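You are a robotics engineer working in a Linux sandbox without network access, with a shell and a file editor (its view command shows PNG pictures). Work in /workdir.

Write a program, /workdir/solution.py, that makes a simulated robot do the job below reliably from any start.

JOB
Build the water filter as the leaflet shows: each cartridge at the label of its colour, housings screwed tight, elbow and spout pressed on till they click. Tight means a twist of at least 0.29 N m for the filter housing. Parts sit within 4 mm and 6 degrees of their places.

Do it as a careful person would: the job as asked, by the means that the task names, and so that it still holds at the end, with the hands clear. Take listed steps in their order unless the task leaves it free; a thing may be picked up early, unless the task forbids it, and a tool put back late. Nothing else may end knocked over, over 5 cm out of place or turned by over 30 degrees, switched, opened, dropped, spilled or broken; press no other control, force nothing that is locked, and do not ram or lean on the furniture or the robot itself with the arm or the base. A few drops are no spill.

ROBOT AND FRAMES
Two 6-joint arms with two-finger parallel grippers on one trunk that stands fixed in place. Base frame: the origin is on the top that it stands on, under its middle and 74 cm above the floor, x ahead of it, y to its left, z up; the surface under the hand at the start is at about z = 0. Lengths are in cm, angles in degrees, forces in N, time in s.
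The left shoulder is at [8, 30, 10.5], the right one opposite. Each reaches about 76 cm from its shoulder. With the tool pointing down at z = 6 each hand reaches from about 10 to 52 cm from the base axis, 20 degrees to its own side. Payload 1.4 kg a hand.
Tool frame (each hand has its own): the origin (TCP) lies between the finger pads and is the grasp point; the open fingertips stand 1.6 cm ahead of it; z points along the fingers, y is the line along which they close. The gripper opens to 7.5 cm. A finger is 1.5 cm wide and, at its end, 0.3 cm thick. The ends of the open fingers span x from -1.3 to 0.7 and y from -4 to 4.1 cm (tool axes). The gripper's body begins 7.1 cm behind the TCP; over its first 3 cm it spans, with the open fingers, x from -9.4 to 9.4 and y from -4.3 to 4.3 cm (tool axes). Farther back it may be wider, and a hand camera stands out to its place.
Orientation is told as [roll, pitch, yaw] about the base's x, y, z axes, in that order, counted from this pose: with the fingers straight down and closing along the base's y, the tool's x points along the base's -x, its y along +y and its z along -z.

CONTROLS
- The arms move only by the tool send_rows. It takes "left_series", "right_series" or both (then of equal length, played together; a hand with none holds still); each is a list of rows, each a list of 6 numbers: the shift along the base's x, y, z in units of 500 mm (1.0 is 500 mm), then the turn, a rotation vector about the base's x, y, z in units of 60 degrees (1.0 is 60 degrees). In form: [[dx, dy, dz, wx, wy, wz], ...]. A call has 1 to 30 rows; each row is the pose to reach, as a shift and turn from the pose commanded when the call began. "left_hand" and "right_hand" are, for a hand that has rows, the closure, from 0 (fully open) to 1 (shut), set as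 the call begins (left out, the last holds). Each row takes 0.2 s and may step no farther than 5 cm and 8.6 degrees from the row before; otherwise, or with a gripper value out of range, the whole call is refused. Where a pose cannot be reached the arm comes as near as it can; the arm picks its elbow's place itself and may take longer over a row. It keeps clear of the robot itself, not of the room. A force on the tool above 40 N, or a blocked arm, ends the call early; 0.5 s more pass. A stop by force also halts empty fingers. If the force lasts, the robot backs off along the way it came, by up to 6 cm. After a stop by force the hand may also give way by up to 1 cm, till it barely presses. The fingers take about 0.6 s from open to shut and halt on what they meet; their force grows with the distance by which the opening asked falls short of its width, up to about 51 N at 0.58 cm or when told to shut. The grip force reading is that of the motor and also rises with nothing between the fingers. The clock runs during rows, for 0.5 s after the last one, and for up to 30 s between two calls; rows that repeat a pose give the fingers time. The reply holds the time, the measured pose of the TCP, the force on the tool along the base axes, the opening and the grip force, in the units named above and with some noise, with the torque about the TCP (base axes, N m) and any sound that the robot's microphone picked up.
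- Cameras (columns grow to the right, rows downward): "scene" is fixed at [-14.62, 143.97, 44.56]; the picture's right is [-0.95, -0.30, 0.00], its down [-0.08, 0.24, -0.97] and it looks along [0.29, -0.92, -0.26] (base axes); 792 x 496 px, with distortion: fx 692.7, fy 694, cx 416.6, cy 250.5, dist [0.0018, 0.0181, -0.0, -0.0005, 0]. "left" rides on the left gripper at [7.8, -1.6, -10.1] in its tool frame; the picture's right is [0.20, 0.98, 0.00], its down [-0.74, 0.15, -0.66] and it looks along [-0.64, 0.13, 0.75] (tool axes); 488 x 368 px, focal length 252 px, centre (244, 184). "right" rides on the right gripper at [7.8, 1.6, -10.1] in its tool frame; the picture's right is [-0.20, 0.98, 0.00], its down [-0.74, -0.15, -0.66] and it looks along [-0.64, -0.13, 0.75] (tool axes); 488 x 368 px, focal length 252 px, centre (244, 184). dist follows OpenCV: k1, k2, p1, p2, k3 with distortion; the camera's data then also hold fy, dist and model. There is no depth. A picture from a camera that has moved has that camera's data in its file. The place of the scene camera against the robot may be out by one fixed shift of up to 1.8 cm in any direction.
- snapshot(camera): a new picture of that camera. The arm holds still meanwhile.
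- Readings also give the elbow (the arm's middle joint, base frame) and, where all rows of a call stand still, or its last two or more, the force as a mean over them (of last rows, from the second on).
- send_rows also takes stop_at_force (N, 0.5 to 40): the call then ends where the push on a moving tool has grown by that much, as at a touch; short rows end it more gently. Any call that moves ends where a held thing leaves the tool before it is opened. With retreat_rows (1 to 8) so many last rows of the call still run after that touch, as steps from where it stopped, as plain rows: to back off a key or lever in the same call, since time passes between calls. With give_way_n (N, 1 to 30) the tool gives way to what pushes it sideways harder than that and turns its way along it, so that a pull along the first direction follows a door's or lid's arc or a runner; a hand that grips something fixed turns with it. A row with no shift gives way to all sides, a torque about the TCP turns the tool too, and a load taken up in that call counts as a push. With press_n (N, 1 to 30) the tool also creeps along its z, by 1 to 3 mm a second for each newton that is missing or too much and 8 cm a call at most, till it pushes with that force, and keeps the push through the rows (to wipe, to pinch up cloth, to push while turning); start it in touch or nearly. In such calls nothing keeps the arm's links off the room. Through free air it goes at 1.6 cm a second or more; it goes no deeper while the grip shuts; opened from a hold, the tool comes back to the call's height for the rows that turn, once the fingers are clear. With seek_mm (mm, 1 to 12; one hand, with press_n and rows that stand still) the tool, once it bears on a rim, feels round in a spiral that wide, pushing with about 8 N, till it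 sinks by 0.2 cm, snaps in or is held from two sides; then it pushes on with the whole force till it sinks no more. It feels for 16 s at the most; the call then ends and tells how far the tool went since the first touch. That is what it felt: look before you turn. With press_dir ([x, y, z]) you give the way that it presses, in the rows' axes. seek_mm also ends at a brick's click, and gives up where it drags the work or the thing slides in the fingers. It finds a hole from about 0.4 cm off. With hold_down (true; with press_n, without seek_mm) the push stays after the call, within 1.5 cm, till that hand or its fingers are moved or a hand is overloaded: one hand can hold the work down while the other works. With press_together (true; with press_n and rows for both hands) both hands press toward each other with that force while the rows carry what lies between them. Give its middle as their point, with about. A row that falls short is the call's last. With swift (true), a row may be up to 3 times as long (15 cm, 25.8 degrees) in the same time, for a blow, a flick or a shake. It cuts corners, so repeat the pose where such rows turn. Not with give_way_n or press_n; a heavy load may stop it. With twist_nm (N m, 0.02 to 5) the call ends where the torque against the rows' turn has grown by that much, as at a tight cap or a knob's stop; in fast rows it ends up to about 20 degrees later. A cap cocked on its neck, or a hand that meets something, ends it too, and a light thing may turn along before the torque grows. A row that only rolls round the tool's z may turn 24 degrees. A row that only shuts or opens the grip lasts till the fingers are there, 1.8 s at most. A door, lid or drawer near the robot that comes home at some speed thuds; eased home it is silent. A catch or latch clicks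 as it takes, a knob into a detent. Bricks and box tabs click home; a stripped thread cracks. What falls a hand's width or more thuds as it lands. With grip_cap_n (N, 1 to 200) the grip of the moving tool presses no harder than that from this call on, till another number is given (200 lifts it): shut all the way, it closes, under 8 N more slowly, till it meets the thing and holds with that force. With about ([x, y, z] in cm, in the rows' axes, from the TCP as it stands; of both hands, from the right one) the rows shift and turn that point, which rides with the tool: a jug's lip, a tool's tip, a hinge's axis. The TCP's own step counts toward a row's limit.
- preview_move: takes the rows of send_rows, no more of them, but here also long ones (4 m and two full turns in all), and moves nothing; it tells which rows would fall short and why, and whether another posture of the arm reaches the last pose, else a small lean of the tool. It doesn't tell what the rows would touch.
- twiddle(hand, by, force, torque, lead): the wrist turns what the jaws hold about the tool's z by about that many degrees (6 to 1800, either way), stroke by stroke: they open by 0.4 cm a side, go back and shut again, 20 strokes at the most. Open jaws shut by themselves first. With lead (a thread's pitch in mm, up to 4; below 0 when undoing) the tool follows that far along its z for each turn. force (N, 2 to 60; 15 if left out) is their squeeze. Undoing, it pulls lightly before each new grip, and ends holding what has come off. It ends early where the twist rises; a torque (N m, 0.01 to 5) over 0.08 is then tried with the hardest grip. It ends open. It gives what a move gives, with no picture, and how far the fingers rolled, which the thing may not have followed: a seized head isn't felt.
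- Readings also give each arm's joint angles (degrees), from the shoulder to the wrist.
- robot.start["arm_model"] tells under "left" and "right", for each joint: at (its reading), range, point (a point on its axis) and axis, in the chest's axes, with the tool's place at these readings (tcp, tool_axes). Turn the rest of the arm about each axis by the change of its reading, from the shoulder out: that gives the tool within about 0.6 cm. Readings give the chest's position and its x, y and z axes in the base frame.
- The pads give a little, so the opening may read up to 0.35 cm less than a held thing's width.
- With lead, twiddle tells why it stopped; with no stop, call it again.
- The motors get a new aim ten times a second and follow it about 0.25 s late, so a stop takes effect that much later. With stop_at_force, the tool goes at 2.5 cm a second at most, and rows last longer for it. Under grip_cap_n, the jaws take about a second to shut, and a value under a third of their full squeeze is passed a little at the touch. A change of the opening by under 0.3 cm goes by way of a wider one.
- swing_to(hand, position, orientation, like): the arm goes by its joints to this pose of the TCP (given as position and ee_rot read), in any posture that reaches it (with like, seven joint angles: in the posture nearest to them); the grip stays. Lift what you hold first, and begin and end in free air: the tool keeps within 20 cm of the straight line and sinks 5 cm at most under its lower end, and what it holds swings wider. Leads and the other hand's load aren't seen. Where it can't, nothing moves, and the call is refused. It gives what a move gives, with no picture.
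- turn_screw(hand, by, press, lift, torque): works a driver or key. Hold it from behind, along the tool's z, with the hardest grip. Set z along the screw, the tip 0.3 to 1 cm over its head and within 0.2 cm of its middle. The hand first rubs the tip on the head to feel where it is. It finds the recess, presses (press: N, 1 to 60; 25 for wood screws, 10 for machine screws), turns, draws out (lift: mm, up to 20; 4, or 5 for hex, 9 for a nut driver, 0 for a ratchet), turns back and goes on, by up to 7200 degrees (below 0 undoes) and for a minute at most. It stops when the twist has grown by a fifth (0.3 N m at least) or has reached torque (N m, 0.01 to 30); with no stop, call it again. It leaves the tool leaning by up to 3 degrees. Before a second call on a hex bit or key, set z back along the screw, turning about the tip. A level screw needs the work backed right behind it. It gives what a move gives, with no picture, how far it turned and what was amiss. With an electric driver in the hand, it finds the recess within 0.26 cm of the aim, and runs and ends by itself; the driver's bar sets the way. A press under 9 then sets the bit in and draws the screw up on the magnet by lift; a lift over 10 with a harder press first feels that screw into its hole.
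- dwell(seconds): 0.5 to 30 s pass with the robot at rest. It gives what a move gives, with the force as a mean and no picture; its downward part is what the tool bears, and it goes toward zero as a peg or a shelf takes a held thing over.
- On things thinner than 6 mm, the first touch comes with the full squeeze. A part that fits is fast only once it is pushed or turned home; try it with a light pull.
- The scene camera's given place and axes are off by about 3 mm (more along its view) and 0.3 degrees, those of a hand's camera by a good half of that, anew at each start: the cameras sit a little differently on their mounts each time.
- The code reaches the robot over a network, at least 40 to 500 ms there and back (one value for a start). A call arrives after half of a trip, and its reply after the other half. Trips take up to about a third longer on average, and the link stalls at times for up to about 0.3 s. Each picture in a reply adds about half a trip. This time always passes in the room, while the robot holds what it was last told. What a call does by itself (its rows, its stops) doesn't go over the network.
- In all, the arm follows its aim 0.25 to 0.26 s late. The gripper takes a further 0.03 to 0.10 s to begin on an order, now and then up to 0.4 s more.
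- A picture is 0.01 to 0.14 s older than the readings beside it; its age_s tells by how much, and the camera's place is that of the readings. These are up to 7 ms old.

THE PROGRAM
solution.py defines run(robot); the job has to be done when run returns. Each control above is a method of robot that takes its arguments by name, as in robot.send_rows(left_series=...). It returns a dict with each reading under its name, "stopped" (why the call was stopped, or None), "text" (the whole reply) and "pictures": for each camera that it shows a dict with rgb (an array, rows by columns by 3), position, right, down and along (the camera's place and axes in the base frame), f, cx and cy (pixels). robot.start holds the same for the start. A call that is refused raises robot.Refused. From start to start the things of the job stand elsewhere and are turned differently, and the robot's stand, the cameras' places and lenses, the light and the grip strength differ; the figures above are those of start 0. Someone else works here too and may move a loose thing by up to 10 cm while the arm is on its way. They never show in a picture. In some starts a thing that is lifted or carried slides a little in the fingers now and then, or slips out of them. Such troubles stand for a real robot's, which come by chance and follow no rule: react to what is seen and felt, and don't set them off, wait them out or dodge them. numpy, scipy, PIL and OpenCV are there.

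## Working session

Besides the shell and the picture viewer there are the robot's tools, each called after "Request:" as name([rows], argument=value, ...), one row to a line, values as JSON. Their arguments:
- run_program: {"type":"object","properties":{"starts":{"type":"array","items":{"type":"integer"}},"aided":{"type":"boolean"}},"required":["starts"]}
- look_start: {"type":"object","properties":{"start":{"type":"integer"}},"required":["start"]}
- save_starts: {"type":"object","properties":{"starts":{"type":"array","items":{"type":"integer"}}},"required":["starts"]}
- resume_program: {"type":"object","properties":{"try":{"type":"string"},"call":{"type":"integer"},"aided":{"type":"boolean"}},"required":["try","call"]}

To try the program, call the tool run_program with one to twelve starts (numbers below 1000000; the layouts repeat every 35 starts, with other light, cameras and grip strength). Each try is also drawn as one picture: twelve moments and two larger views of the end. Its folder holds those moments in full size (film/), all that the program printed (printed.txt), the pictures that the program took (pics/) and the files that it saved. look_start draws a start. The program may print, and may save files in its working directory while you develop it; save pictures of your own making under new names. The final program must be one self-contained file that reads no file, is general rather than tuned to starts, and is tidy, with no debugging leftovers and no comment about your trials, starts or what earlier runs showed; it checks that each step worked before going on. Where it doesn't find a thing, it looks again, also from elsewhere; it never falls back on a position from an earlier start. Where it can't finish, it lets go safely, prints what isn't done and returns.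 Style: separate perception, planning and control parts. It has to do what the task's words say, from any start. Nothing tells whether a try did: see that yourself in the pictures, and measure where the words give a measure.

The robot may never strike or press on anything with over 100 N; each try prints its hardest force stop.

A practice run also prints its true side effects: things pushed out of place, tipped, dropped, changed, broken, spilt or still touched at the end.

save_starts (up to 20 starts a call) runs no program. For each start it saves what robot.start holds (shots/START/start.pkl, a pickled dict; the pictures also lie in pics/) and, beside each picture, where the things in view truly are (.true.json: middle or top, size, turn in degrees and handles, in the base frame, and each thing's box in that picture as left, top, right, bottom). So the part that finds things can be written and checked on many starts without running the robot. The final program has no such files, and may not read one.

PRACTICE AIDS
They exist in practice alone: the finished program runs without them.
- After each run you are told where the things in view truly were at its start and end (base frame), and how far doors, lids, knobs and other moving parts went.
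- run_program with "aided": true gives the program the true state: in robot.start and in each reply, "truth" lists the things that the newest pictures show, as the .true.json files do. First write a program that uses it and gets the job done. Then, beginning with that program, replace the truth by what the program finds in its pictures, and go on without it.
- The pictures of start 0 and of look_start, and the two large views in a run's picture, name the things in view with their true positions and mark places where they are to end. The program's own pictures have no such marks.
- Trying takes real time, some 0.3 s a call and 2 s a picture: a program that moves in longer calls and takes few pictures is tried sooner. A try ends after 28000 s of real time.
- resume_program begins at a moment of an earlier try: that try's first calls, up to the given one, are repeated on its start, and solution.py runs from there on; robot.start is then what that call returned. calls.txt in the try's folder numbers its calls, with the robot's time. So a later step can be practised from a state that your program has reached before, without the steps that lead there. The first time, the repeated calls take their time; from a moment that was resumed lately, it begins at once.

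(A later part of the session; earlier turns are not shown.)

```bash
cd /workdir && cat src/e_world.py src/f_detect.py src/g_track.py
```

```text
from d_parts import *
# ======================================================================================
# Perception 3: what is known of the workplace
# ======================================================================================


TALLEST = 14.5  # no loose thing stands higher


class Setback(Exception):
    """Something didn't go as planned."""


@dataclass(eq=False)
class Thing:
    """A thing and what it rests on: a landmark of its own, the manifold or an arm."""
    kind: Kind
    host: object
    seat: np.ndarray = field(default_factory=lambda: np.eye(4))

    @property
    def pose(self):
        return self.host.pose @ self.seat

    @property
    def middle(self):
        return place_of(self.pose @ shift(Z * self.kind.height / 2))

    def solids(self):
        pose = self.pose
        return [solid.moved(pose) for solid in self.kind.solids]

    def rest_on(self, host, pose):
        self.host, self.seat = host, inverse(host.pose) @ pose


def leash(kind, pose, spread):
    """A tether that also keeps a round thing from spinning, which no picture would show."""
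    return tether(pose, spread) + np.diag([0, 0, 0, 0, 0, 100.0 * kind.round])


class World:
    def __init__(self, arms):
        self.arms = arms
        self.atlas = Atlas(arms)
        self.board = None
        self.easel = None
        self.manifold = None
        self.things = []
        self.uncharted = [block([-200, -200, 0], [200, 200, TALLEST])]  # where things may stand unseen
        self.lost_at = None
        self.casts = {}  # the board's hue in each hand's camera
        self.stages = leaflet()
        self.steps = [step for stage in self.stages for step in stage]

    def open_steps(self):
        """What is left of the first stage that isn't done."""
        left = ([step for step in stage if not step.done] for stage in self.stages)
        return next(filter(None, left), [])

    def missing(self):
        """The kind of each thing whose place isn't known."""
        needed = Counter([MANIFOLD] + [step.kind for step in self.steps])
        return list((needed - Counter(thing.kind for thing in self.things)).elements())

    def lose(self, thing):
        self.things.remove(thing)
        self.lost_at = thing.middle
        self.uncharted = [post(14, 0, min(thing.kind.height + 2, TALLEST)).moved(shift(thing.middle * [1, 1, 0]))]

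    def load(self, arm):
        return next((thing for thing in self.things if thing.host is arm), None)

    def loose(self, kind=None):
        return [thing for thing in self.things
                if isinstance(thing.host, Landmark) and thing is not self.manifold and kind in (None, thing.kind)]

    def fixtures(self):
        """The walls, the table's edges and the leaflet on its stand, which lie round the board, and the robot's stand."""
        room = [block([37.5, -200, 0], [80, 200, 200]), block([-200, -100, 0], [200, -58.5, 200]),
                block([-200, 60, 0], [200, 200, 5])]
        easels = [self.easel.pose] if self.easel else self.board.pose @ shift(grid([18.5], (-7, 7), [0]))
        return ([solid.moved(self.board.pose) for solid in room] + stand_solids(self.arms)
                + [solid.moved(pose) for solid in EASEL.solids for pose in easels])

    def furniture(self):
        return [block([-200, -200, -20], [200, 200, 0])] + self.board.solids() + self.fixtures() + self.uncharted

    def floor(self, points):
        """The height of the table, the board or one of its rests under each point."""
        heights = np.zeros(points.shape[:-1])
        for solid, top in zip(self.board.solids(), [BOARD_TOP] + 6 * [REST_TOP]):
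            heights[solid.distance(points * [1, 1, 0]) < 0] = top
        return heights

    def rests(self, kind, pose, doubt=0.4):
        """How a part that stands at about this pose may rest: on the board, leaning on its edge, or on the table."""
        below = place_of(pose) * [1, 1, 0] - 50 * Z
        beyond, *probes = self.board.solids()[0].distance(below + 0.01 * np.array([0 * Z, X, Y, Z]))
        upright = shift(place_of(pose) * [1, 1, 0]) @ swing(axis_of(pose), Z) @ turn(turn_of(pose))
        poses = []
        if beyond < doubt:
            poses.append(shift(Z * max(self.floor(below), BOARD_TOP)) @ upright)
        if -doubt < beyond < kind.radius + doubt:
            sine = min(BOARD_TOP / (kind.radius + np.clip(beyond, 0, kind.radius)), 0.5)
            lean = turn(np.cross(Z, unit(probes - beyond)), np.degrees(np.arcsin(sine)))
            poses.append(shift(Z * kind.radius * sine) @ about(place_of(upright), lean) @ upright)
        return poses + [upright] * int(beyond > kind.radius - doubt)

    def landmark(self, kind, pose):
        """A landmark for a thing seen at this pose. Where the ground tells its height and tilt, they are kept to."""
        if kind is MANIFOLD or lying(pose):
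            up, feet, rise = Z, grid((-16, 16), (-5, 5), [0]), MANIFOLD_DEPTH
            if lying(pose):
                up, feet, rise = axis_of(pose) * [1, 1, 0], grid([0], [0], np.arange(-0.5, kind.height + 1)), kind.radius
            level = about(place_of(pose), swing(axis_of(pose), up)) @ pose
            heights = self.floor(carry(level, feet))
            level[2, 3] = heights[0] + rise
            rests = [] if np.ptp(heights) else [level]
        else:
            rests = self.rests(kind, pose)
        rest = min(rests, key=lambda rest: angle_between(axis_of(rest), axis_of(pose)), default=None)
        if rest is None or pose[2, 3] > rest[2, 3] + 1.5:
            return Landmark(pose, pose, leash(kind, pose, [2, 2, 0.4, 8, 8, 20]))
        height, tilt = (0.2, 4) if len(rests) > 1 else (0.1, 1.5) if 0.6 < rest[2, 2] < 0.999 else (0.04, 0.3)
        return Landmark(pose, rest, leash(kind, rest, [2, 2, height, tilt, tilt, 20]))

    def view(self, picture, arm=None):
        """The view of a picture just taken, with what the robot hides in it."""
        view = View(picture, arm)
        others = [other for other in self.arms if other is not arm]
        solids = stand_solids(self.arms) + [solid for other in others for solid in other.solids(other.joints)]
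        view.blocked = view.cover([solid.cloud() for solid in solids + (arm.solids(arm.joints)[:1] if arm else [])])
        view.blocked |= view.cover([piece for each in self.arms for piece in each.gripper()], 5)
        return view

    def hidden_by_load(self, view):
        load = self.load(view.arm)
        tool = view.arm.tool(view.joints)
        return view.cover([solid.moved(tool @ load.seat).cloud() for solid in load.kind.solids] if load else [], 3)

    def hidden(self, view, target):
        """The mask of what other things may hide of the target."""
        def covers(thing):
            if target in (self.manifold, self.board) or thing.host is view.arm:
                return True
            if target.host is view.arm or thing is target.host:
                return False
            if norm((thing.middle - target.middle)[:2]) < 1.5:
                return thing.kind is HOUSING or target.kind is not HOUSING and thing.middle[2] > target.middle[2]
            return norm((thing.middle - view.eye)[:2]) < norm((target.middle - view.eye)[:2])

        return view.cover([solid.cloud() for thing in self.things if thing is not target and covers(thing)
                           for solid in thing.solids()], 3)
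from e_world import *
# ======================================================================================
# Perception 4: finding things
# ======================================================================================


def find_board(view):
    """The drying board in a picture of the scene camera, by its border and the rings on its rests; or None."""
    rings = [Silhouette(circle(2.9, REST_TOP + 0.2, at), DARKER, 0.5) for at in SEAL_RESTS]
    rings += [Silhouette(circle(1.4, REST_TOP + 0.2, at), REDDER) for at in WASHER_RESTS]
    candidates = shift(grid(np.arange(20, 50, 0.6), np.arange(-45, 45, 0.6), [0]))
    merit = np.zeros(len(candidates))
    for y in (-30, 0, 30):
        near = np.abs(candidates[:, 1, 3] - y) <= 15
        merit[near] = sum(rank_poses(view, contours, shift([35, y, 0]), candidates[near], whole=True)
                          for contours in (BOARD.contours, rings))
    pose = candidates[merit.argmax()]
    fit = fit_body([view], BOARD.contours + rings, pose, tether(pose, [1, 1, 0.5, 0.1, 0.1, 0.2]))
    if fit.support < 0.2:
        return None
    pose = shift(place_of(fit.pose) * [1, 1, 0])
    return Thing(BOARD, Landmark(pose, pose, tether(pose, [1.5, 1.5, 0.02, 0.02, 0.02, 0.3])))


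def calibrate_on_board(world, views):
    """Find the arms' errors from how the board's border lies in the hands' pictures."""
    board, atlas = world.board, world.atlas
    for arm in world.arms:
        own = [view for view in views if view.arm is arm]
        rng = np.random.default_rng(0)
        mean, spread = arm.errors, Arm.ERROR_SPREAD
        for blur in (9, 7, 5, 4, 3):
            trials = mean + spread * rng.standard_normal((500, len(mean)))
            merit = sum(rank_poses(view, BOARD.contours, board.pose, blur=blur, whole=True,
                                   candidates=view.pose @ inverse(arm.tool(view.joints, trials) @ arm.mount) @ board.pose)
                        for view in own)
            best = trials[np.argsort(-merit)[:25]]
            mean, spread = best.mean(0), best.std(0)
        arm.errors = mean
    earlier = list(atlas.sightings)
    for reach in (10, 7, 5, 3):
        atlas.sightings = list(earlier)
        for view in views:
            view.refresh()
            fit = fit_body([view], BOARD.contours, board.pose, tether(board.pose, np.full(6, 0.1 * reach)),
                           reaches=(reach, 0.7 * reach))
            if fit.count > 5:
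                atlas.note(board.host, view, fit)
        atlas.adjust((10, 4, 2))
    for view in views:
        view.refresh()


def colour_casts(world, views):
    """The hue in which each hand's camera shows the grey board."""
    samples = {arm: [] for arm in world.arms}
    for view in views:
        pixels = view.project(carry(world.board.pose, grid(range(-14, 15), range(-40, 41), [BOARD_TOP])))
        logs = np.log(pick(view.rgb, pixels[view.shows(pixels)]) + 10)
        samples[view.arm].append(logs - logs[:, 1:2])
    return {arm: np.median(np.vstack(own), 0) for arm, own in samples.items()}
from f_detect import *
# ======================================================================================
# Perception 5: following known things from picture to picture
# ======================================================================================


def convincing(fit, kind):
    return fit.support > 0.5 and fit.count > (60 if kind is MANIFOLD else 10)


def refit(world, view, thing, pose, stiffness, candidates):
    """Fit a thing near a pose; if that fails, also from the best-looking of some other poses."""
    contours = thing.kind.held_contours(thing.host.opening) if isinstance(thing.host, Arm) else thing.kind.contours
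    hidden = world.hidden(view, thing)
    fit = fit_body([view], contours, pose, stiffness, [hidden])
    if fit.traces and fit.support < 0.65 and len(candidates):
        for i in np.argsort(-rank_poses(view, contours, pose, candidates, hidden))[:2]:
            other = fit_body([view], contours, candidates[i], stiffness, [hidden])
            if other.count > 1.2 * fit.count and other.support > fit.support + 0.12:
                fit = other
    return fit


def around(pose, distance, count=15):
    steps = np.linspace(-distance, distance, count)
    return shift(grid(steps, steps, [0])) @ pose


def sight(world, view, thing):
    """Look for a resting thing near its known place. If it is seen, its pose becomes the one that this view tells."""
    mark = thing.host
    view.refresh()
    doubt = mark.covariance + inverse(leash(thing.kind, mark.pose, [0.25, 0.25, 0.12, 0.3, 0.3, 0.5]))
    fit = refit(world, view, thing, mark.pose, inverse(doubt), around(mark.pose, 1.5))
    if not convincing(fit, thing.kind):
        return None
    step = step_of(inverse(mark.pose) @ fit.pose)
    if step @ inverse(doubt) @ step > 5:
        mark = world.landmark(thing.kind, fit.pose)
    in_camera = inverse(view.pose) @ fit.pose
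    world.atlas.note(mark, view, fit)
    world.atlas.adjust()
    view.refresh()
    thing.rest_on(mark, view.pose @ in_camera)
    return fit


def sight_held(world, view, thing):
    """Find how a thing sits in the fingers."""
    across = unit(np.cross(Y, axis_of(thing.seat)))
    grip = frame(across, np.cross(axis_of(thing.seat), across), axis_of(thing.seat), [0, 0, 0])
    stiffness = leash(thing.kind, inverse(grip) @ thing.seat, [0.3, 0.25, 0.08, 1.0, 2.0, 3.0])
    view.refresh()
    slides = nudge(grid(np.linspace(-1, 1, 9), [0], np.linspace(-0.5, 1.5, 9), [0], np.linspace(-24, 24, 13), [0]))
    fit = refit(world, view, thing, thing.pose, stiffness, view.arm.pose @ slides @ thing.seat)
    if not convincing(fit, thing.kind):
        return None
    thing.rest_on(view.arm, fit.pose)
    return fit


def sits_in(world, pose, step):
    """Whether a part at this pose is in the step's seat."""
    off = inverse(world.manifold.pose @ step.seat) @ pose
    askew = angle_between(axis_of(off), Z) if step.kind.round else norm(turn_of(off))
    return norm(off[:2, 3]) < 0.5 and -1.2 < off[2, 3] < 0.4 and askew < 6 and (step.clicked or step.kind.round)


def inspect(world, views, thing, step):
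    """See whether a part sits in its seat. It then rests on the manifold; if not, it is loose, or lost."""
    view, step.part = views[0], None
    if thing.host is not world.manifold:
        thing.host, thing.seat = world.manifold, step.seat.copy()
    sight(world, view, world.manifold)
    expected = thing.pose
    fit = refit(world, view, thing, expected, leash(thing.kind, expected, [0.15, 0.15, 0.2, 2, 2, 4]), [])
    if not convincing(fit, thing.kind):
        world.lose(thing)
    elif sits_in(world, fit.pose, step):
        step.part = thing
    else:
        thing.rest_on(world.landmark(thing.kind, fit.pose), fit.pose)


def chart(world, views, things):
    """Add what the views show of these resting things to the atlas."""
    marks = [thing.host for thing in things]
    earlier = [sighting for sighting in world.atlas.sightings
               if sighting.landmark not in marks or all(sighting.joints is not view.joints for view in views)]
    for reaches in ((6, 4, 3), (3, 2)):
        world.atlas.sightings = list(earlier)
        for view, thing in itertools.product(views, things):
            mark = thing.host
            if norm(thing.middle - view.eye) > 55 or view.depth(thing.middle) < 5:
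                continue
            if thing.kind is not MANIFOLD and not view.shows(view.project(thing.middle)):
                continue
            doubt = mark.covariance + inverse(leash(thing.kind, mark.pose, [0.3, 0.3, 0.2, 0.5, 0.5, 0.5]))
            fit = fit_body([view], thing.kind.contours, mark.pose, inverse(doubt), [world.hidden(view, thing)],
                           reaches=reaches)
            if convincing(fit, thing.kind):
                world.atlas.note(mark, view, fit)
        world.atlas.adjust((8, 4, 2, 2))
        for view in views:
            view.refresh()
    for thing in things:
        thing.seat = np.eye(4)
```

```bash
cd /workdir && cat src/g2_find.py
```

```text
from g_track import *
# ======================================================================================
# Perception 6: finding things anywhere on the table
# ======================================================================================


def ramp(values, start, end):
    return np.clip((values - start) / (end - start), 0, 1)


def colour_maps(world, view):
    """How much each pixel looks like each colour, judged against the board under the same light."""
    logs = np.log(view.rgb + 10)
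    ground = view.project(carry(world.board.pose, grid(range(-30, 31, 2), range(-56, 57, 2), [0])))
    light = logs.mean(2)
    light -= np.median(np.append(pick(light, ground[view.shows(ground)]), np.median(light)))
    red, _, blue = np.moveaxis(logs - logs[..., 1:2] - world.casts[view.arm], 2, 0)
    grey = ramp(np.maximum(np.abs(red), np.abs(blue + 0.01)), 0.16, 0.08)
    return {"white": ramp(light, 0.12, 0.3) * grey, "black": ramp(light, -0.35, -0.7) * grey,
            "cream": ramp(light, 0.0, 0.25) * ramp(blue, -0.27, -0.2),
            "orange": ramp(blue, -0.5, -0.7), "green": ramp(red, -0.15, -0.35) * ramp(blue, -0.1, -0.25),
            "red": ramp(red + blue, 0.15, 0.4), "blue": np.sqrt(ramp(blue - red, 0.04, 0.4)),
            "shiny": ramp(cv2.morphologyEx(light, cv2.MORPH_GRADIENT, np.ones((3, 3))), 0.06, 0.2) * grey}


MARKINGS = {  # points of each thing that show a colour
    MANIFOLD: {"white": grid(np.linspace(-15, 15, 8), (-2, 4), [0]), "orange": grid((6, 8.4, 10.8), [-4], [0]),
               "black": grid((-2.5, 0, 2.5), [-4], [0])},
    HOUSING: {"blue": lathe([(2.6, 0.7), (2.6, 9.8)], count=10)},
    **{kind: {kind.name.split()[0]: lathe([(1.2, 1.8), (1.2, 4), (1.2, 6.2)], count=6)} for kind in CARTRIDGES},
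    CAP: {"green": circle(1.8, 1.0, count=10)}, WASHER: {"red": circle(1.0, 0.25, count=8)},
    SEAL: {"black": circle(2.65, 0.25, count=16)}, ELBOW: {"white": grid((0, -1.2), [0], [2.35])},
    SPOUT: {"shiny": np.vstack([SPOUT.contours[0].curve[::3], circle(1.5, 0.5, count=8), grid([0], [0], (1, 2, 3))])}}


def stances(kind):
    """The ways in which a thing may rest on even ground with its middle over the origin: standing, and lying."""
    if kind is MANIFOLD:
        return [shift(Z * MANIFOLD_DEPTH) @ turn(Z, np.arange(0, 360, 5))]
    if kind in (SEAL, WASHER):
        return [shift([0 * Z, (REST_TOP - BOARD_TOP) * Z])]
    laid = turn(Z, np.arange(0, 180, 15)) @ shift(Z * kind.radius) @ turn(Y, 90) @ shift(-Z * kind.height / 2)
    return [turn(Z, [0] if kind.round else np.arange(0, 360, 10))] + [laid] * kind.may_lie


class Space:
    """The space over the table as small cubes, and the colours that some views show in them."""
    SIZE = 0.5

    def __init__(self, world, views):
        self.world, self.views = world, views
        self.maps = [colour_maps(world, view) for view in views]
        x, y, _ = place_of(world.board.pose)
        self.ground = np.stack(np.meshgrid(np.arange(-4, x + 38, self.SIZE), np.arange(y - 60, y + 62, self.SIZE), 0.0,
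                                           indexing="ij"), -1)[:, :, 0]
        self.ground[..., 2] = np.minimum(world.floor(self.ground), BOARD_TOP)
        cubes = self.ground + Z * np.arange(0.25, 13, self.SIZE)[:, None, None, None]
        self.shape = cubes.shape[:-1]
        self.sight = []
        for view in views:
            pixels = view.project(cubes.reshape(-1, 3))
            seen = np.flatnonzero(view.shows(pixels) & (norm(cubes.reshape(-1, 3) - view.eye) < 65))
            columns, rows = np.round(pixels[seen]).astype(np.int32).T
            self.sight.append((seen.astype(np.int32), rows * np.int32(view.size[0]) + columns))

    def votes(self, colour, masks):
        """For each cube, the share of the views in which it has this colour."""
        total, count = np.zeros((2, np.prod(self.shape)), np.float32)
        for maps, mask, (cubes, pixels) in zip(self.maps, masks, self.sight):
            patches = cv2.dilate(maps[colour], np.ones((3, 3))) - 0.8 * cv2.blur(maps[colour], (91, 91))
            total[cubes] += (np.maximum(patches, 0) * (1 - mask)).ravel()[pixels]
            count[cubes] += (1 - mask).ravel()[pixels]
        return (total / (count + 0.7)).reshape(self.shape)

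    def candidates(self, kind, count):
        """The poses at which a thing's markings find most of their colours, with that share; the best first."""
        known = [self.world.easel] + [thing for thing in self.world.things if kind is not MANIFOLD]
        masks = [view.cover([solid.cloud() for thing in known for solid in thing.solids()], 2) for view in self.views]
        votes = {colour: self.votes(colour, masks) / len(MARKINGS[kind]) for colour in MARKINGS[kind]}
        found = []
        for poses in stances(kind):
            merit = np.zeros((len(poses), *self.shape[1:]), np.float32)
            for colour, points in MARKINGS[kind].items():
                for own, offsets in zip(merit, np.round(carry(poses, points) / self.SIZE - 0.5 * Z).astype(int)):
                    for x, y, z in offsets:
                        own += np.roll(votes[colour][np.clip(z, 0, self.shape[0] - 1)], (-x, -y), (0, 1)) / len(points)
            best, merit = merit.argmax(0), merit.max(0)
            for _ in range(count):
                at = np.unravel_index(merit.argmax(), merit.shape)
                found.append((merit[at], shift(self.ground[at]) @ poses[best[at]]))
                merit[norm(self.ground - self.ground[at]) < min(kind.radius + 1.5, 5)] = 0
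        return sorted((pair for pair in found if pair[0] > 0.12), key=lambda pair: -pair[0])


def showing(views, thing):
    """The views that show a thing from near enough."""
    corners = np.vstack([solid.cloud() for solid in thing.solids()])
    return [view for view in views
            if norm(thing.middle - view.eye) < 60 and view.shows(view.project(corners)).mean() > 0.2]


def fit_all(world, views, thing, spread, reaches=(5, 3, 2)):
    """Fit a thing to all views that show it."""
    views = showing(views, thing)
    return fit_body(views, thing.kind.contours, thing.pose, leash(thing.kind, thing.pose, spread),
                    [world.hidden(view, thing) for view in views], reaches=reaches)


def examine(world, views, kind, pose):
    """The best fit of a thing that may be near this pose, turned round, or leaning on the board's edge."""
    thing = Thing(kind, world.landmark(kind, pose))
    views, middle = showing(views, thing), thing.middle
    masks = [world.hidden(view, thing) for view in views]
    yaws = range(0, 360, 30) if kind is ELBOW else (0, 180) if kind is HOUSING and lying(pose) else [0]
    fits = []
    for rest, yaw in itertools.product([pose] if kind is MANIFOLD or lying(pose) else world.rests(kind, pose, 1.5), yaws):
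        start = shift((middle - carry(rest, [Z * kind.height / 2])[0]) * [1, 1, 0]) @ rest
        start = (about(middle, turn(Z, yaw)) @ start) if lying(pose) else start @ about(-0.6 * X, turn(Z, yaw))
        trials = around(start, 1.5, 11)
        start = trials[np.argmax(sum(rank_poses(view, kind.contours, start, trials, mask)
                                     for view, mask in zip(views, masks)))]
        for reaches in ((6, 4), (3, 2)):
            mark = world.landmark(kind, start)
            fit = fit_body(views, kind.contours, mark.expected, mark.stiffness, masks, start, reaches)
            start = fit.pose
        fits.append(fit)
    return max(fits, key=lambda fit: fit.count * fit.support)


def find_easel(world, views):
    """The leaflet's stand, which is behind the board."""
    easel = Thing(EASEL, world.board, shift([19, 0, 0]))
    trials = shift(grid(np.arange(-3, 3.1, 0.4), np.arange(-12, 12.1, 0.4), [0])) @ easel.pose
    merit = sum(rank_poses(view, EASEL.contours, easel.pose, trials, whole=True) for view in views)
    easel.rest_on(world.board, trials[merit.argmax()])
    fit = fit_body(views, EASEL.contours, easel.pose, tether(easel.pose, [1, 1, 0.1, 0.3, 0.3, 2]))
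    easel.rest_on(world.board, fit.pose)
    return easel


def is_gone(world, views, thing):
    fit = fit_all(world, views, thing, [0.3, 0.3, 0.15, 1, 1, 2])
    return fit.support < 0.25 and sum(outline.weights.sum() for _, outline in fit.traces) > 40


def take_stock(world, views):
    """Check what is known against some views, and find in them what is missing."""
    world.easel = world.easel or find_easel(world, views)
    space = Space(world, views)
    if not world.manifold or is_gone(world, views, world.manifold):
        mounted = [thing for thing in world.things if thing.host is world.manifold]
        world.things = [thing for thing in world.things if thing not in mounted and thing is not world.manifold]
        found = discover(world, space, MANIFOLD)
        if not found:
            world.things += mounted
            return
        world.manifold = found[0]
        for thing in mounted:
            thing.host = world.manifold
        world.things += mounted
    world.things = [thing for thing in world.things if thing is world.manifold or not is_gone(world, views, thing)]
    for step in world.steps:
        if step.part and step.part not in world.things:
            step.part, step.tight, step.clicked = None, False, False
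    for step in world.open_steps():
        if step.kind in world.missing() and not step.part and world.lost_at is not None:
            thing = Thing(step.kind, world.manifold, step.seat.copy())
            fit = fit_all(world, views, thing, [0.15, 0.15, 0.2, 2, 2, 4])
            if fit.support > 0.4 and fit.count > 15 and sits_in(world, fit.pose, step):
                step.part = thing
                world.things.append(thing)
    for least in (0.3, 0.13):
        for kind in MARKINGS:
            discover(world, space, kind, least)
        chart(world, views, [world.manifold] + world.loose())
        if not world.missing():
            break
        space = Space(world, views)


def discover(world, space, kind, least=0.13):
    """Add the missing things of a kind whose colours and outline, taken together, show at least so well."""
    wanted, rated = world.missing().count(kind), []
    for colouring, pose in space.candidates(kind, wanted + 3) if wanted else []:
        if sum(rating > 0.8 * colouring for rating, _ in rated) >= wanted or colouring < least:
            break
        fit = examine(world, space.views, kind, pose)
        thing, rating = Thing(kind, world.landmark(kind, fit.pose)), colouring * (1.25 * fit.support - 0.25)
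        twins = [pair for pair in rated if norm(pair[1].middle - thing.middle) < 1.7 * kind.radius]
        if fit.count > 12 and rating > max([least] + [other for other, _ in twins]):
            rated = [pair for pair in rated if pair not in twins] + [(rating, thing)]
    found = [thing for _, thing in sorted(rated, key=lambda pair: -pair[0])[:wanted]]
    world.things += found
    return found
```

```bash
cd /workdir && cat src/h_plan.py; tail -c 2300 src/c2_atlas.py
```

```text
from g2_find import *
# ======================================================================================
# Planning
# ======================================================================================

PARKED = np.array([0.0, -55.0, 110.0, 84.0, 0.0, 0.0])
LIFT = 2.5  # a part is raised and lowered straight by so much
HOVER = 2.0  # and brought to so far above where it begins to slide on


@dataclass(eq=False)
class Grasp:
    pose: np.ndarray  # of the tool, in the part's frame
    width: float
    cost: float
    exact: bool = True  # fit to mount the part, not only to put it elsewhere
    drop: float = 0.0  # fingertips that reach below the part have to let it go so far above its seat
    standoff: float = 5.0  # the fingers come in along their own direction from so far away

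    @property
    def opening(self):
        return min(self.width + 1.6, FULL_OPENING - 0.1)


def pinch(height, tilt, pad, azimuth=0.0, aside=(0.0, 0.0)):
    """The tool pose that puts a point between the pads (tool x, z) on the part's axis, the tool leaning by 'tilt'."""
    return shift([*aside, height]) @ turn(Z, azimuth) @ turn(Y, -tilt) @ DOWN @ shift([-pad[0], 0, -pad[1]])


def tip_grasps(width, middle, lowest, tilts, cost=0.0):
    """Grasps of a flat part at height 'middle', in which the fingertips reach down to 'lowest'."""
    grasps = []
    for tilt in tilts:
        beyond = (middle - lowest - 0.3 * np.sin(np.radians(abs(tilt)))) / np.cos(np.radians(tilt))
        pad = (0.35 * np.sign(tilt), 1.6 - beyond)
        grasps.append(Grasp(pinch(middle, tilt, pad), width, cost + abs(tilt) / 15, drop=max(0.0, 0.1 - lowest)))
    return grasps


def barrel_grasps(kind, easy_tilt):
    """Grasps of a tall round part: near its top end and, to stand it up, from the side."""
    top, width = kind.height - 1.55, 2 * kind.radius
    grasps = [Grasp(pinch(top, tilt, (-0.3, 0.2)), width, tilt / easy_tilt) for tilt in (0, 12, 24, 35, 45)]
    return grasps + [Grasp(pinch(height, tilt, (0, 0.6)), width, 4, exact=False)
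                     for height, tilt in grid((top, kind.height * 0.62), (-105, -90, -75, -60, -45, 45, 60, 75, 90))]


def elbow_grasps():
    across = [Grasp(pinch(2.1, tilt, (0, 0.6), azimuth), 1.9, abs(tilt) / 30)
              for tilt, azimuth in grid((-30, -20, -10, 0, 15, 30, 40), (0, 180))]
    return across + [Grasp(pinch(2.35, tilt, (0, 0.6), azimuth, (-0.68, 0)), 3.3, 3, exact=False)
                     for tilt, azimuth in grid((0, 15, 30), (-90, 90))]


def spout_grasps():
    neck = [Grasp(pinch(10.2, tilt, (-0.2, 0.2), azimuth, (0, -0.2)), 0.8, abs(tilt) / 30)
            for tilt, azimuth in grid((-45, -30, -15, 0, 15, 30, 45), (-90, 90))]
    return neck + [Grasp(pinch(5.0, 58, (0, 0.7), azimuth), 0.8, 4, exact=False) for azimuth in range(-180, 1, 20)]


RING_TILTS = (0, 10, 20, 30, 40)
GRASPS = {SEAL: tip_grasps(5.8, 0.25, -0.3, RING_TILTS) + tip_grasps(5.8, 0.25, 0.02, RING_TILTS, 8),
          WASHER: tip_grasps(2.8, 0.22, -0.3, RING_TILTS) + tip_grasps(2.8, 0.22, 0.02, RING_TILTS, 8),
          CAP: tip_grasps(4.6, 0.9, 0.25, range(0, 46, 9)), HOUSING: barrel_grasps(HOUSING, 25),
          ELBOW: elbow_grasps(), SPOUT: spout_grasps(), **{kind: barrel_grasps(kind, 15) for kind in CARTRIDGES}}


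@dataclass
class Holds:
    """For each arm and grasp: the cost of holding a thing at some place, and the best of its like poses there."""
    costs: np.ndarray
    poses: np.ndarray


@dataclass
class Move:
    """An arm, its grasp, and a thing's pose where it is taken and where it is left: in a step's seat, or loose."""
    thing: Thing
    arm: Arm
    grasp: Grasp
    source: np.ndarray
    target: np.ndarray
    cost: float
    step: Step = None


def joint_distance(a, b):
    return norm((a - b) * [1, 1, 0.8, 0.5, 0.5, 0.4])


def cheapest(moves):
    return min((move for move in moves if move and np.isfinite(move.cost)), key=lambda move: move.cost, default=None)


def alike(kind, pose):
    """The poses in which a part would look and serve the same."""
    if not kind.round:
        return pose[None]
    poses = pose @ turn(Z, np.arange(0, 360, 15) + heading(pose[2]))
    if kind in CARTRIDGES and lying(pose):
        poses = np.vstack([poses, poses @ about(Z * kind.height / 2, turn(X, 180))])
    return poses


def ways(tools, standoff, rise):
    """For each tool pose: itself, and the poses on its way in and on its way up."""
    return np.stack([tools, tools @ shift(-Z * standoff / 2), tools @ shift(-Z * standoff),
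                     shift(Z * rise / 2) @ tools, shift(Z * rise) @ tools], -3)


class Planner:
    def __init__(self, world):
        self.world = world
        self.rng = np.random.default_rng(0)

    # ---- What is clear and in reach ----

    def obstacles(self, arm, ignore=(), alone=False):
        """All that an arm must keep off; 'alone' counts on the other arm to be parked."""
        solids = self.world.furniture()
        for thing in self.world.things:
            if thing not in ignore and thing.host is not arm:
                solids += thing.solids()
        for other in self.world.arms:
            if other is not arm:
                joints = PARKED if alone else other.joints
                solids += other.solids(joints) + [block([-9.4, -6, -9], [1, 6, 1.6]).moved(other.tool(joints))]
        return solids

    def hand_balls(self, arm, opening):
        """The gripper and what it holds."""
        load = self.world.load(arm)
        clouds = [solid.moved(load.seat).cloud()[::3] for solid in load.kind.solids] if load else []
        return np.vstack([gripper_balls(opening)] + [np.insert(cloud, 3, 0.2, 1) for cloud in clouds])

    @staticmethod
    def gaps(arm, joints, hand, solids, far=3.0):
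        """For each posture and each ball of the arm: its distance from the nearest solid, up to 'far'."""
        centres, radii = arm.balls(joints, hand)
        points, sizes = centres.reshape(-1, 3), np.tile(radii, len(joints))
        low, high = (points.T - sizes - far).copy(), (points.T + sizes + far).copy()
        lowest, highest = low.min(1), high.max(1)
        gaps = np.full(len(points), far)
        for solid in solids:
            least, most = solid.bounds()
            if np.all((lowest < most) & (highest > least)):
                near = np.flatnonzero(((low < most[:, None]) & (high > least[:, None])).all(0))
                gaps[near] = np.minimum(gaps[near], solid.distance(points[near]) - sizes[near])
        return gaps.reshape(len(joints), len(radii)), radii

    def room(self, arm, joints, hand, solids):
        """How far each posture keeps from all solids; minus infinity if it is out of reach."""
        return np.where(arm.slack(joints) > -3, self.gaps(arm, joints, hand, solids)[0].min(1), -np.inf)

    def posture_costs(self, arm, tools, hand, solids):
        """The cost of each series of tool poses (series x poses); infinite if one is out of reach or not clear."""
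        costs = np.full(len(tools), np.inf)
        able = np.flatnonzero(arm.slack(arm.reach(tools[:, 0])) > 0)
        if len(able):
            joints = arm.reach(tools[able])
            fine = (arm.slack(joints).min(1) > 0) & (self.gaps(arm, joints[:, 0], hand, solids, 0.1)[0].min(1) > 0)
            able, joints = able[fine], joints[fine]
        if len(able):
            gaps, radii = self.gaps(arm, joints.reshape(-1, 6), hand, solids)
            gaps = gaps.reshape(len(able), -1, len(radii)).min(1)
            tight = np.clip(1 - gaps / (0.3 + 0.5 * radii), 0, 1)[:, radii > 0.5].max(1)
            elbow, lean, roll = joints[:, 0, [2, 4, 5]].T
            stretch = np.maximum(0, 60 - elbow) / 20 + (roll / 110) ** 2 + (lean / 60) ** 2
            strain = np.maximum(0, 1 - arm.slack(joints).min(1) / 3)
            costs[able] = np.where(gaps.min(1) > 0, 3 * tight + stretch + strain, np.inf)
        return costs

    def holds(self, thing, pose, ignore=(), rise=LIFT, leaving=True):
        grasps, poses = GRASPS[thing.kind], alike(thing.kind, pose)
        tools = np.array([ways(shift(Z * grasp.drop * leaving) @ poses @ grasp.pose, grasp.standoff, rise)
                          for grasp in grasps])
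        slant = np.abs(tools[:, :, 0, 2, 1])
        costs = np.full((len(self.world.arms), *slant.shape), np.inf)
        for arm, own in zip(self.world.arms, costs):
            solids = self.obstacles(arm, (thing, *ignore), alone=True)
            for width, opening in {(grasp.width, grasp.opening) for grasp in grasps}:
                chosen = np.array([[grasp.width == width] for grasp in grasps]) & (slant < 0.55)
                shut = width if leaving else width * thing.kind.squeezed
                if chosen.any():
                    hand = np.vstack([gripper_balls(opening), gripper_balls(shut)])
                    own[chosen] = self.posture_costs(arm, tools[chosen], hand, solids) + 4 * slant[chosen]
        return Holds(costs.min(2), poses[costs.argmin(2)])

    # ---- Which thing goes where next, and by which grasp ----

    def link(self, thing, source, target, step=None):
        """The best move between two holds."""
        grasps = GRASPS[thing.kind]
        costs = source.costs + target.costs + [grasp.cost if grasp.exact or not step else np.inf for grasp in grasps]
        a, g = np.unravel_index(costs.argmin(), costs.shape)
        return Move(thing, self.world.arms[a], grasps[g], source.poses[a, g], target.poses[a, g], costs[a, g], step)

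    def at_source(self, thing, ignore=()):
        return self.holds(thing, thing.pose, ignore, leaving=False)

    def at_seat(self, thing, step, ignore=()):
        return self.holds(thing, self.world.manifold.pose @ step.seat, ignore, step.entry + HOVER)

    def next_move(self, steps):
        """A move that brings one of these steps nearer: straight to the seat, by a detour, or by making room."""
        pairs = [(thing, step) for step in steps for thing in self.world.loose(step.kind)]
        sources = {thing: self.at_source(thing) for thing in dict(pairs)}
        for step in steps:
            things = self.world.loose(step.kind)
            seat = things and self.at_seat(things[0], step)
            move = cheapest(self.link(thing, sources[thing], seat, step) for thing in things)
            if move:
                return move
        for plan, (thing, step) in itertools.product((self.detour, self.clearing), pairs):
            move = plan(thing, step)
            if move:
                return move
        return None

    def free_spots(self, thing, radius, count, keep_off=()):
        """Places on even ground, clear of other things and in easy reach, where a thing can be put down."""
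        world = self.world
        points = np.vstack([thing.middle * [1, 1, 0], grid(np.arange(14, 52, 2), np.arange(-64, 65, 2), [0])])
        ground = world.floor(points[:, None] + lathe([(radius + 1, 0), (radius / 2, 0)]))
        points[:, 2] = ground[:, 0]
        solids = [solid for other in world.things if other is not thing for solid in other.solids()]
        room = np.min([solid.distance(points + 2 * Z) for solid in (*solids, *world.fixtures(), *keep_off)], 0) - radius
        ranges = np.sort([norm((points - arm.base)[:, :2]) for arm in world.arms], 0)
        costs = np.maximum(9 - room, 0) + np.abs(ranges[0] - 30) / 4 + ranges[1] / 15 + norm(points - thing.middle) / 20
        costs[(room < 2.5) | (np.ptp(ground, axis=1) > 0)] = np.inf
        spots = []
        while len(spots) < count and np.isfinite(costs.min()):
            spots.append(points[costs.argmin()])
            costs[norm(points - spots[-1]) < 9] = np.inf
        return spots

    def stops(self, thing, keep_off=()):
        """Batches of poses in which a thing could be put down on its way, the simplest first."""
        kind = thing.kind
        for spot in self.free_spots(thing, kind.radius, 8, keep_off):
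            yield shift(spot) @ turn(Z, [0] if kind.round else np.arange(0, 360, 30))
        if lying(thing.pose):
            laid = shift(-thing.middle * [1, 1, 0] - Z * self.world.floor(thing.middle)) @ thing.pose
            for spot in self.free_spots(thing, kind.height / 2, 4, keep_off):
                yield shift(spot) @ turn(Z, np.arange(0, 180 if kind in CARTRIDGES else 360, 30)) @ laid

    def detour(self, thing, step, ignore=()):
        """The first move of the best way to a seat on which the thing may be put down and taken anew."""
        nodes = [self.at_source(thing, ignore), self.at_seat(thing, step, ignore)]
        if any(np.isinf(node.costs).all() for node in nodes):
            return None
        for count, poses in enumerate(self.stops(thing)):
            nodes += [self.holds(thing, pose) for pose in poses]
            links = [[self.link(thing, a, b, step if b is nodes[1] else None) for b in nodes] for a in nodes]
            costs = np.array([[link.cost + 3 for link in row] for row in links])
            following = dijkstra(costs.T, indices=1, return_predecessors=True)[1][0]
            if following > 0 and count > 1:
                return links[0][following]
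        return None

    def clearing(self, thing, step):
        """A move that takes another loose thing out of the way of this one."""
        others = sorted((other for other in self.world.loose() if other is not thing),
                        key=lambda other: norm(other.middle - thing.middle) - other.kind.height)
        for ignore in [[other] for other in others[:3]] + [others]:
            wish = self.detour(thing, step, ignore)
            if not wish:
                continue
            tools = ways(np.array([wish.source, wish.target]) @ wish.grasp.pose, wish.grasp.standoff, LIFT)
            joints, hand = wish.arm.reach(tools.reshape(-1, 4, 4)), gripper_balls(wish.grasp.opening)
            needed = [post(4, 0, 20).moved(shift(point * [1, 1, 0]))
                      for point in carry(tools[:, 0], [[0, 0, 0], [8, 0, -14], [-5, 0, -18]]).reshape(-1, 3)]
            for other in ignore:
                if self.room(wish.arm, joints, hand, other.solids()).min() < 0:
                    source = self.at_source(other)
                    move = cheapest(self.link(other, source, self.holds(other, pose))
                                    for poses in self.stops(other, needed) for pose in poses)
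                    if move:
                        return move
        return None

    def strokes(self, housing):
        """An arm, a grasp, the first and last angle of a long clockwise stroke round a housing, and one to come in at."""
        angles = np.arange(720, 0, -10.0)
        best = (np.inf,)
        for arm, grasp in itertools.product(self.world.arms, GRASPS[HOUSING]):
            if not grasp.exact:
                continue
            solids = self.obstacles(arm, [housing], alone=True)
            tools = housing.pose @ turn(Z, angles[:36]) @ grasp.pose
            heights = shift([0 * Z, 0.5 * Z, -Z]) @ tools[:, None]
            costs = self.posture_costs(arm, heights, gripper_balls(grasp.width + 1.2), solids)
            doors = self.posture_costs(arm, tools[:, None] @ shift([-2 * Z, -4 * Z]), gripper_balls(7), solids)
            for length in range(3, 18):
                spans = np.lib.stride_tricks.sliding_window_view(np.tile([costs, doors], 2), length + 1, 1)
                means = spans[0].mean(1) + spans[1].min(1)
                first = means.argmin()
                cost = means[first] + grasp.cost + 50 / length
                if cost < best[0]:
                    best = (cost, arm, grasp, *angles[[first, first + length, first + spans[1, first].argmin()]])
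        if np.isinf(best[0]):
            raise Setback("no hand can turn the housing")
        return best[1:]

    # ---- Ways through free air ----

    def lead_in(self, arm, tool, grasp):
        """The posture farthest back along the fingers from which the hand can come straight in."""
        joints = arm.reach(tool @ shift(-Z * np.linspace(grasp.standoff, 12, 8)[:, None]))
        joints[:, 3] = np.where(joints[:, 3] < Arm.HIGH[3] + 5, np.minimum(joints[:, 3], Arm.HIGH[3]), joints[:, 3])
        rooms = self.room(arm, joints, gripper_balls(grasp.opening), self.obstacles(arm))
        return joints[max(0, leading(rooms >= min(rooms[0] - 0.1, 1.5)) - 1)]

    def route(self, arm, goal, opening):
        """Postures that lead the arm to a goal: up, across and down. A load is carried no higher than it has to be."""
        solids, hand = self.obstacles(arm), self.hand_balls(arm, opening)

        def room(joints):
            return self.room(arm, joints, hand, solids)

        def raised(joints, height):
            tool = arm.tool(joints)
            rise = min(height - carry(tool, hand[:, :3])[:, 2].min(), norm(place_of(arm.pose - arm.tool(goal))[:2]))
            if rise < 1:
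                return joints[None]
            way = arm.reach(shift(np.linspace(0, rise, 9)[:, None] * Z) @ tool)
            way[1:, 3] = np.minimum(way[1:, 3], Arm.HIGH[3] - 1)
            rooms = room(way)
            return way[:max(1, leading(rooms >= min(rooms[0] - 0.1, 1.5)))]

        tries = [(9.5, 2.5, 0), (13, 2.5, 0)] if self.world.load(arm) else []
        for height, margin, count in tries + [(17, 2.5, 60), (17, 1.5, 120), (17, 0.6, 250)]:
            up, down = raised(arm.joints, height), raised(goal, height)[::-1]
            across = self.connect(arm, up[-1], down[0], room, margin, count)
            if across is not None:
                return np.vstack([up, across, down])
        raise Setback("no clear way for the arm")

    def connect(self, arm, start, goal, room, margin, count):
        """The shortest chain of random postures from start to goal that keeps a margin, or None."""
        ends = np.array([start, goal])
        end_rooms, end_places = room(ends), place_of(arm.tool(ends))

        def free(joints):
            away = norm(place_of(arm.tool(joints))[:, None] - end_places)
            return room(joints) >= np.minimum(margin, (end_rooms - 0.3 + 0.06 * margin * away).min(1))

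        if free(polyline(ends, 3.0)).all():
            return ends
        if not count:
            return None
        nodes = start + self.rng.uniform(-0.2, 1.2, (count, 1)).clip(0, 1) * (goal - start)
        nodes += self.rng.uniform(0.15, 1, (count, 1)) * self.rng.normal([0, -25, 5, 0, 0, 0], 20, (count, 6))
        nodes = nodes.clip(Arm.LOW, Arm.HIGH)
        nodes = np.vstack([ends, nodes[free(nodes)]])
        lengths = joint_distance(nodes[:, None], nodes) + 3
        checked = set()
        while len(checked) < 2 * count:
            previous = dijkstra(lengths, indices=1, return_predecessors=True)[1]
            if previous[0] < 0:
                break
            chain = [0]
            while chain[-1] != 1:
                chain.append(previous[chain[-1]])
            for edge in set(itertools.pairwise(chain)) - checked:
                checked.add(edge)
                if not free(polyline(nodes[list(edge)], 3.0)).all():
                    lengths[edge] = lengths[edge[::-1]] = np.inf
                    break
            else:
                return nodes[chain]
        return None

    # ---- Where to look from ----

    @staticmethod
    def visibility(view, joints, points, hidden=None):
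        """How well the camera of a hand's view would show each point from each posture, from 0 to 1."""
        cameras = view.arm.tool(joints) @ view.arm.mount
        as_now = carry(view.pose @ inverse(cameras), points)
        return view.shows(view.project(as_now), hidden) * np.clip((62 - norm(as_now - view.eye)) / 30, 0, 1)

    def vantage(self, view, tool):
        """The posture nearest to a tool pose from which the manifold shows past the fingers and their load."""
        arm, manifold = view.arm, self.world.manifold
        offsets = grid(range(-12, 13, 3), range(-12, 13, 3), (0, 3, 6))
        joints = arm.reach(shift(offsets) @ tool)
        points = carry(manifold.pose, grid(np.linspace(-16, 16, 17), (-5, -2, 2, 5), [0]))
        share = self.visibility(view, joints, points, self.world.hidden_by_load(view)).mean(1)
        rooms = self.room(arm, joints, self.hand_balls(arm, arm.opening), self.obstacles(arm))
        costs = norm(offsets) + 80 * np.maximum(0, 0.35 - share)
        return joints[np.argmin(np.where((rooms > 2) & (arm.slack(joints) > 0) | ~offsets.any(1), costs, np.inf))]

    def lookouts(self, views, count, focus=None, earlier=()):
        """For the arm of each view, postures that add most to earlier views of the table, or of a focus on it."""
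        points = carry(self.world.board.pose, grid(np.arange(-36, 34, 4), np.arange(-52, 59, 4), [2.5]))
        points = points[np.min([solid.distance(points) for solid in self.world.fixtures()], 0) > 1]
        if focus is None:
            wanted = 1 / (1 + self.world.board.solids()[0].distance(points) / 10)
        else:
            wanted = np.exp(-(norm((points - focus)[:, :2]) / 14) ** 2)
        for view in earlier:
            wanted *= 1 - 0.6 * self.visibility(view, view.joints, points)
        postures = np.array([[yaw, shoulder, elbow, 84, lean, roll]
                             for yaw, lean, roll in grid(range(-84, 85, 14), (-20, 0, 20), range(-110, 111, 55))
                             for shoulder, elbow in ((-45, 120), (-25, 100), (-5, 85), (15, 62))])
        postures[:, 0] += self.rng.uniform(-5, 5)
        choices, chosen = {}, {view.arm: [] for view in views}
        for view in views:
            solids = self.obstacles(view.arm, alone=True)
            clear = postures[self.room(view.arm, postures, gripper_balls(0), solids) > 2.5]
            choices[view.arm] = clear, self.visibility(view, clear, points) * self.rng.uniform(0.9, 1, (len(clear), 1))
        for _, (arm, (clear, quality)) in itertools.product(range(count), choices.items()):
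            novelty = np.min([joint_distance(clear, other) / 50 for other in chosen[arm]] + [np.ones(len(clear))], 0)
            best = np.argmax(quality @ wanted * novelty)
            chosen[arm].append(clear[best])
            wanted *= 1 - 0.6 * quality[best]
        return {arm: min(itertools.permutations(stops),
                         key=lambda order: joint_distance(np.array(order), [arm.joints, *order[:-1]]).sum())
                for arm, stops in chosen.items()}
 over all errors and landmarks; a sighting beyond the tolerance counts less."""
        arms = self.arms
        marks = list(dict.fromkeys(sighting.landmark for sighting in self.sightings))
        size = len(Arm.ERROR_SPREAD)
        slots = {arm: size * i + np.arange(size) for i, arm in enumerate(arms)}
        slots.update({mark: size * len(arms) + 6 * i + np.arange(6) for i, mark in enumerate(marks)})
        total = size * len(arms) + 6 * len(marks)
        for tolerance in tolerances:
            matrix, pull = np.zeros((total, total)), np.zeros(total)

            def add(slot, slopes, weight, miss):
                matrix[np.ix_(slot, slot)] += slopes @ weight @ slopes.T
                pull[slot] += slopes @ weight @ miss

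            for mark in marks:
                add(slots[mark], np.eye(6), mark.stiffness, step_of(inverse(mark.expected) @ mark.pose))
            for arm in arms:
                add(slots[arm], np.eye(size), np.diag(Arm.ERROR_SPREAD ** -2), arm.errors)
                for sighting, miss, slopes in self.misses(arm):
                    weight = sighting.weight / (1 + miss @ sighting.weight @ miss / (6 * tolerance ** 2)) ** 2
                    add(np.append(slots[arm], slots[sighting.landmark]), np.vstack([slopes, np.eye(6)]), weight, miss)
            step = -np.linalg.solve(matrix, pull)
            for arm in arms:
                arm.errors = arm.errors + step[slots[arm]]
            for mark in marks:
                mark.pose = mark.pose @ nudge(step[slots[mark]])
                mark.covariance = inverse(matrix[np.ix_(slots[mark], slots[mark])])

    def misses(self, arm):
        """For each sighting by this arm: the step from it to its landmark, and how that changes with each error."""
        own = [sighting for sighting in self.sightings if sighting.arm is arm]
        if not own:
            return []
        trials = arm.errors + 0.01 * np.eye(len(arm.errors) + 1)[:, 1:]
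        seen = arm.tool(np.array([s.joints for s in own]), trials[:, None]) @ np.array([s.in_hand for s in own])
        apart = inverse(seen) @ np.array([s.landmark.pose for s in own])
        steps = step_of(apart.reshape(-1, 4, 4)).reshape(len(trials), len(own), 6)
        return zip(own, steps[0], np.swapaxes(steps[1:] - steps[0], 0, 1) / 0.01)
```

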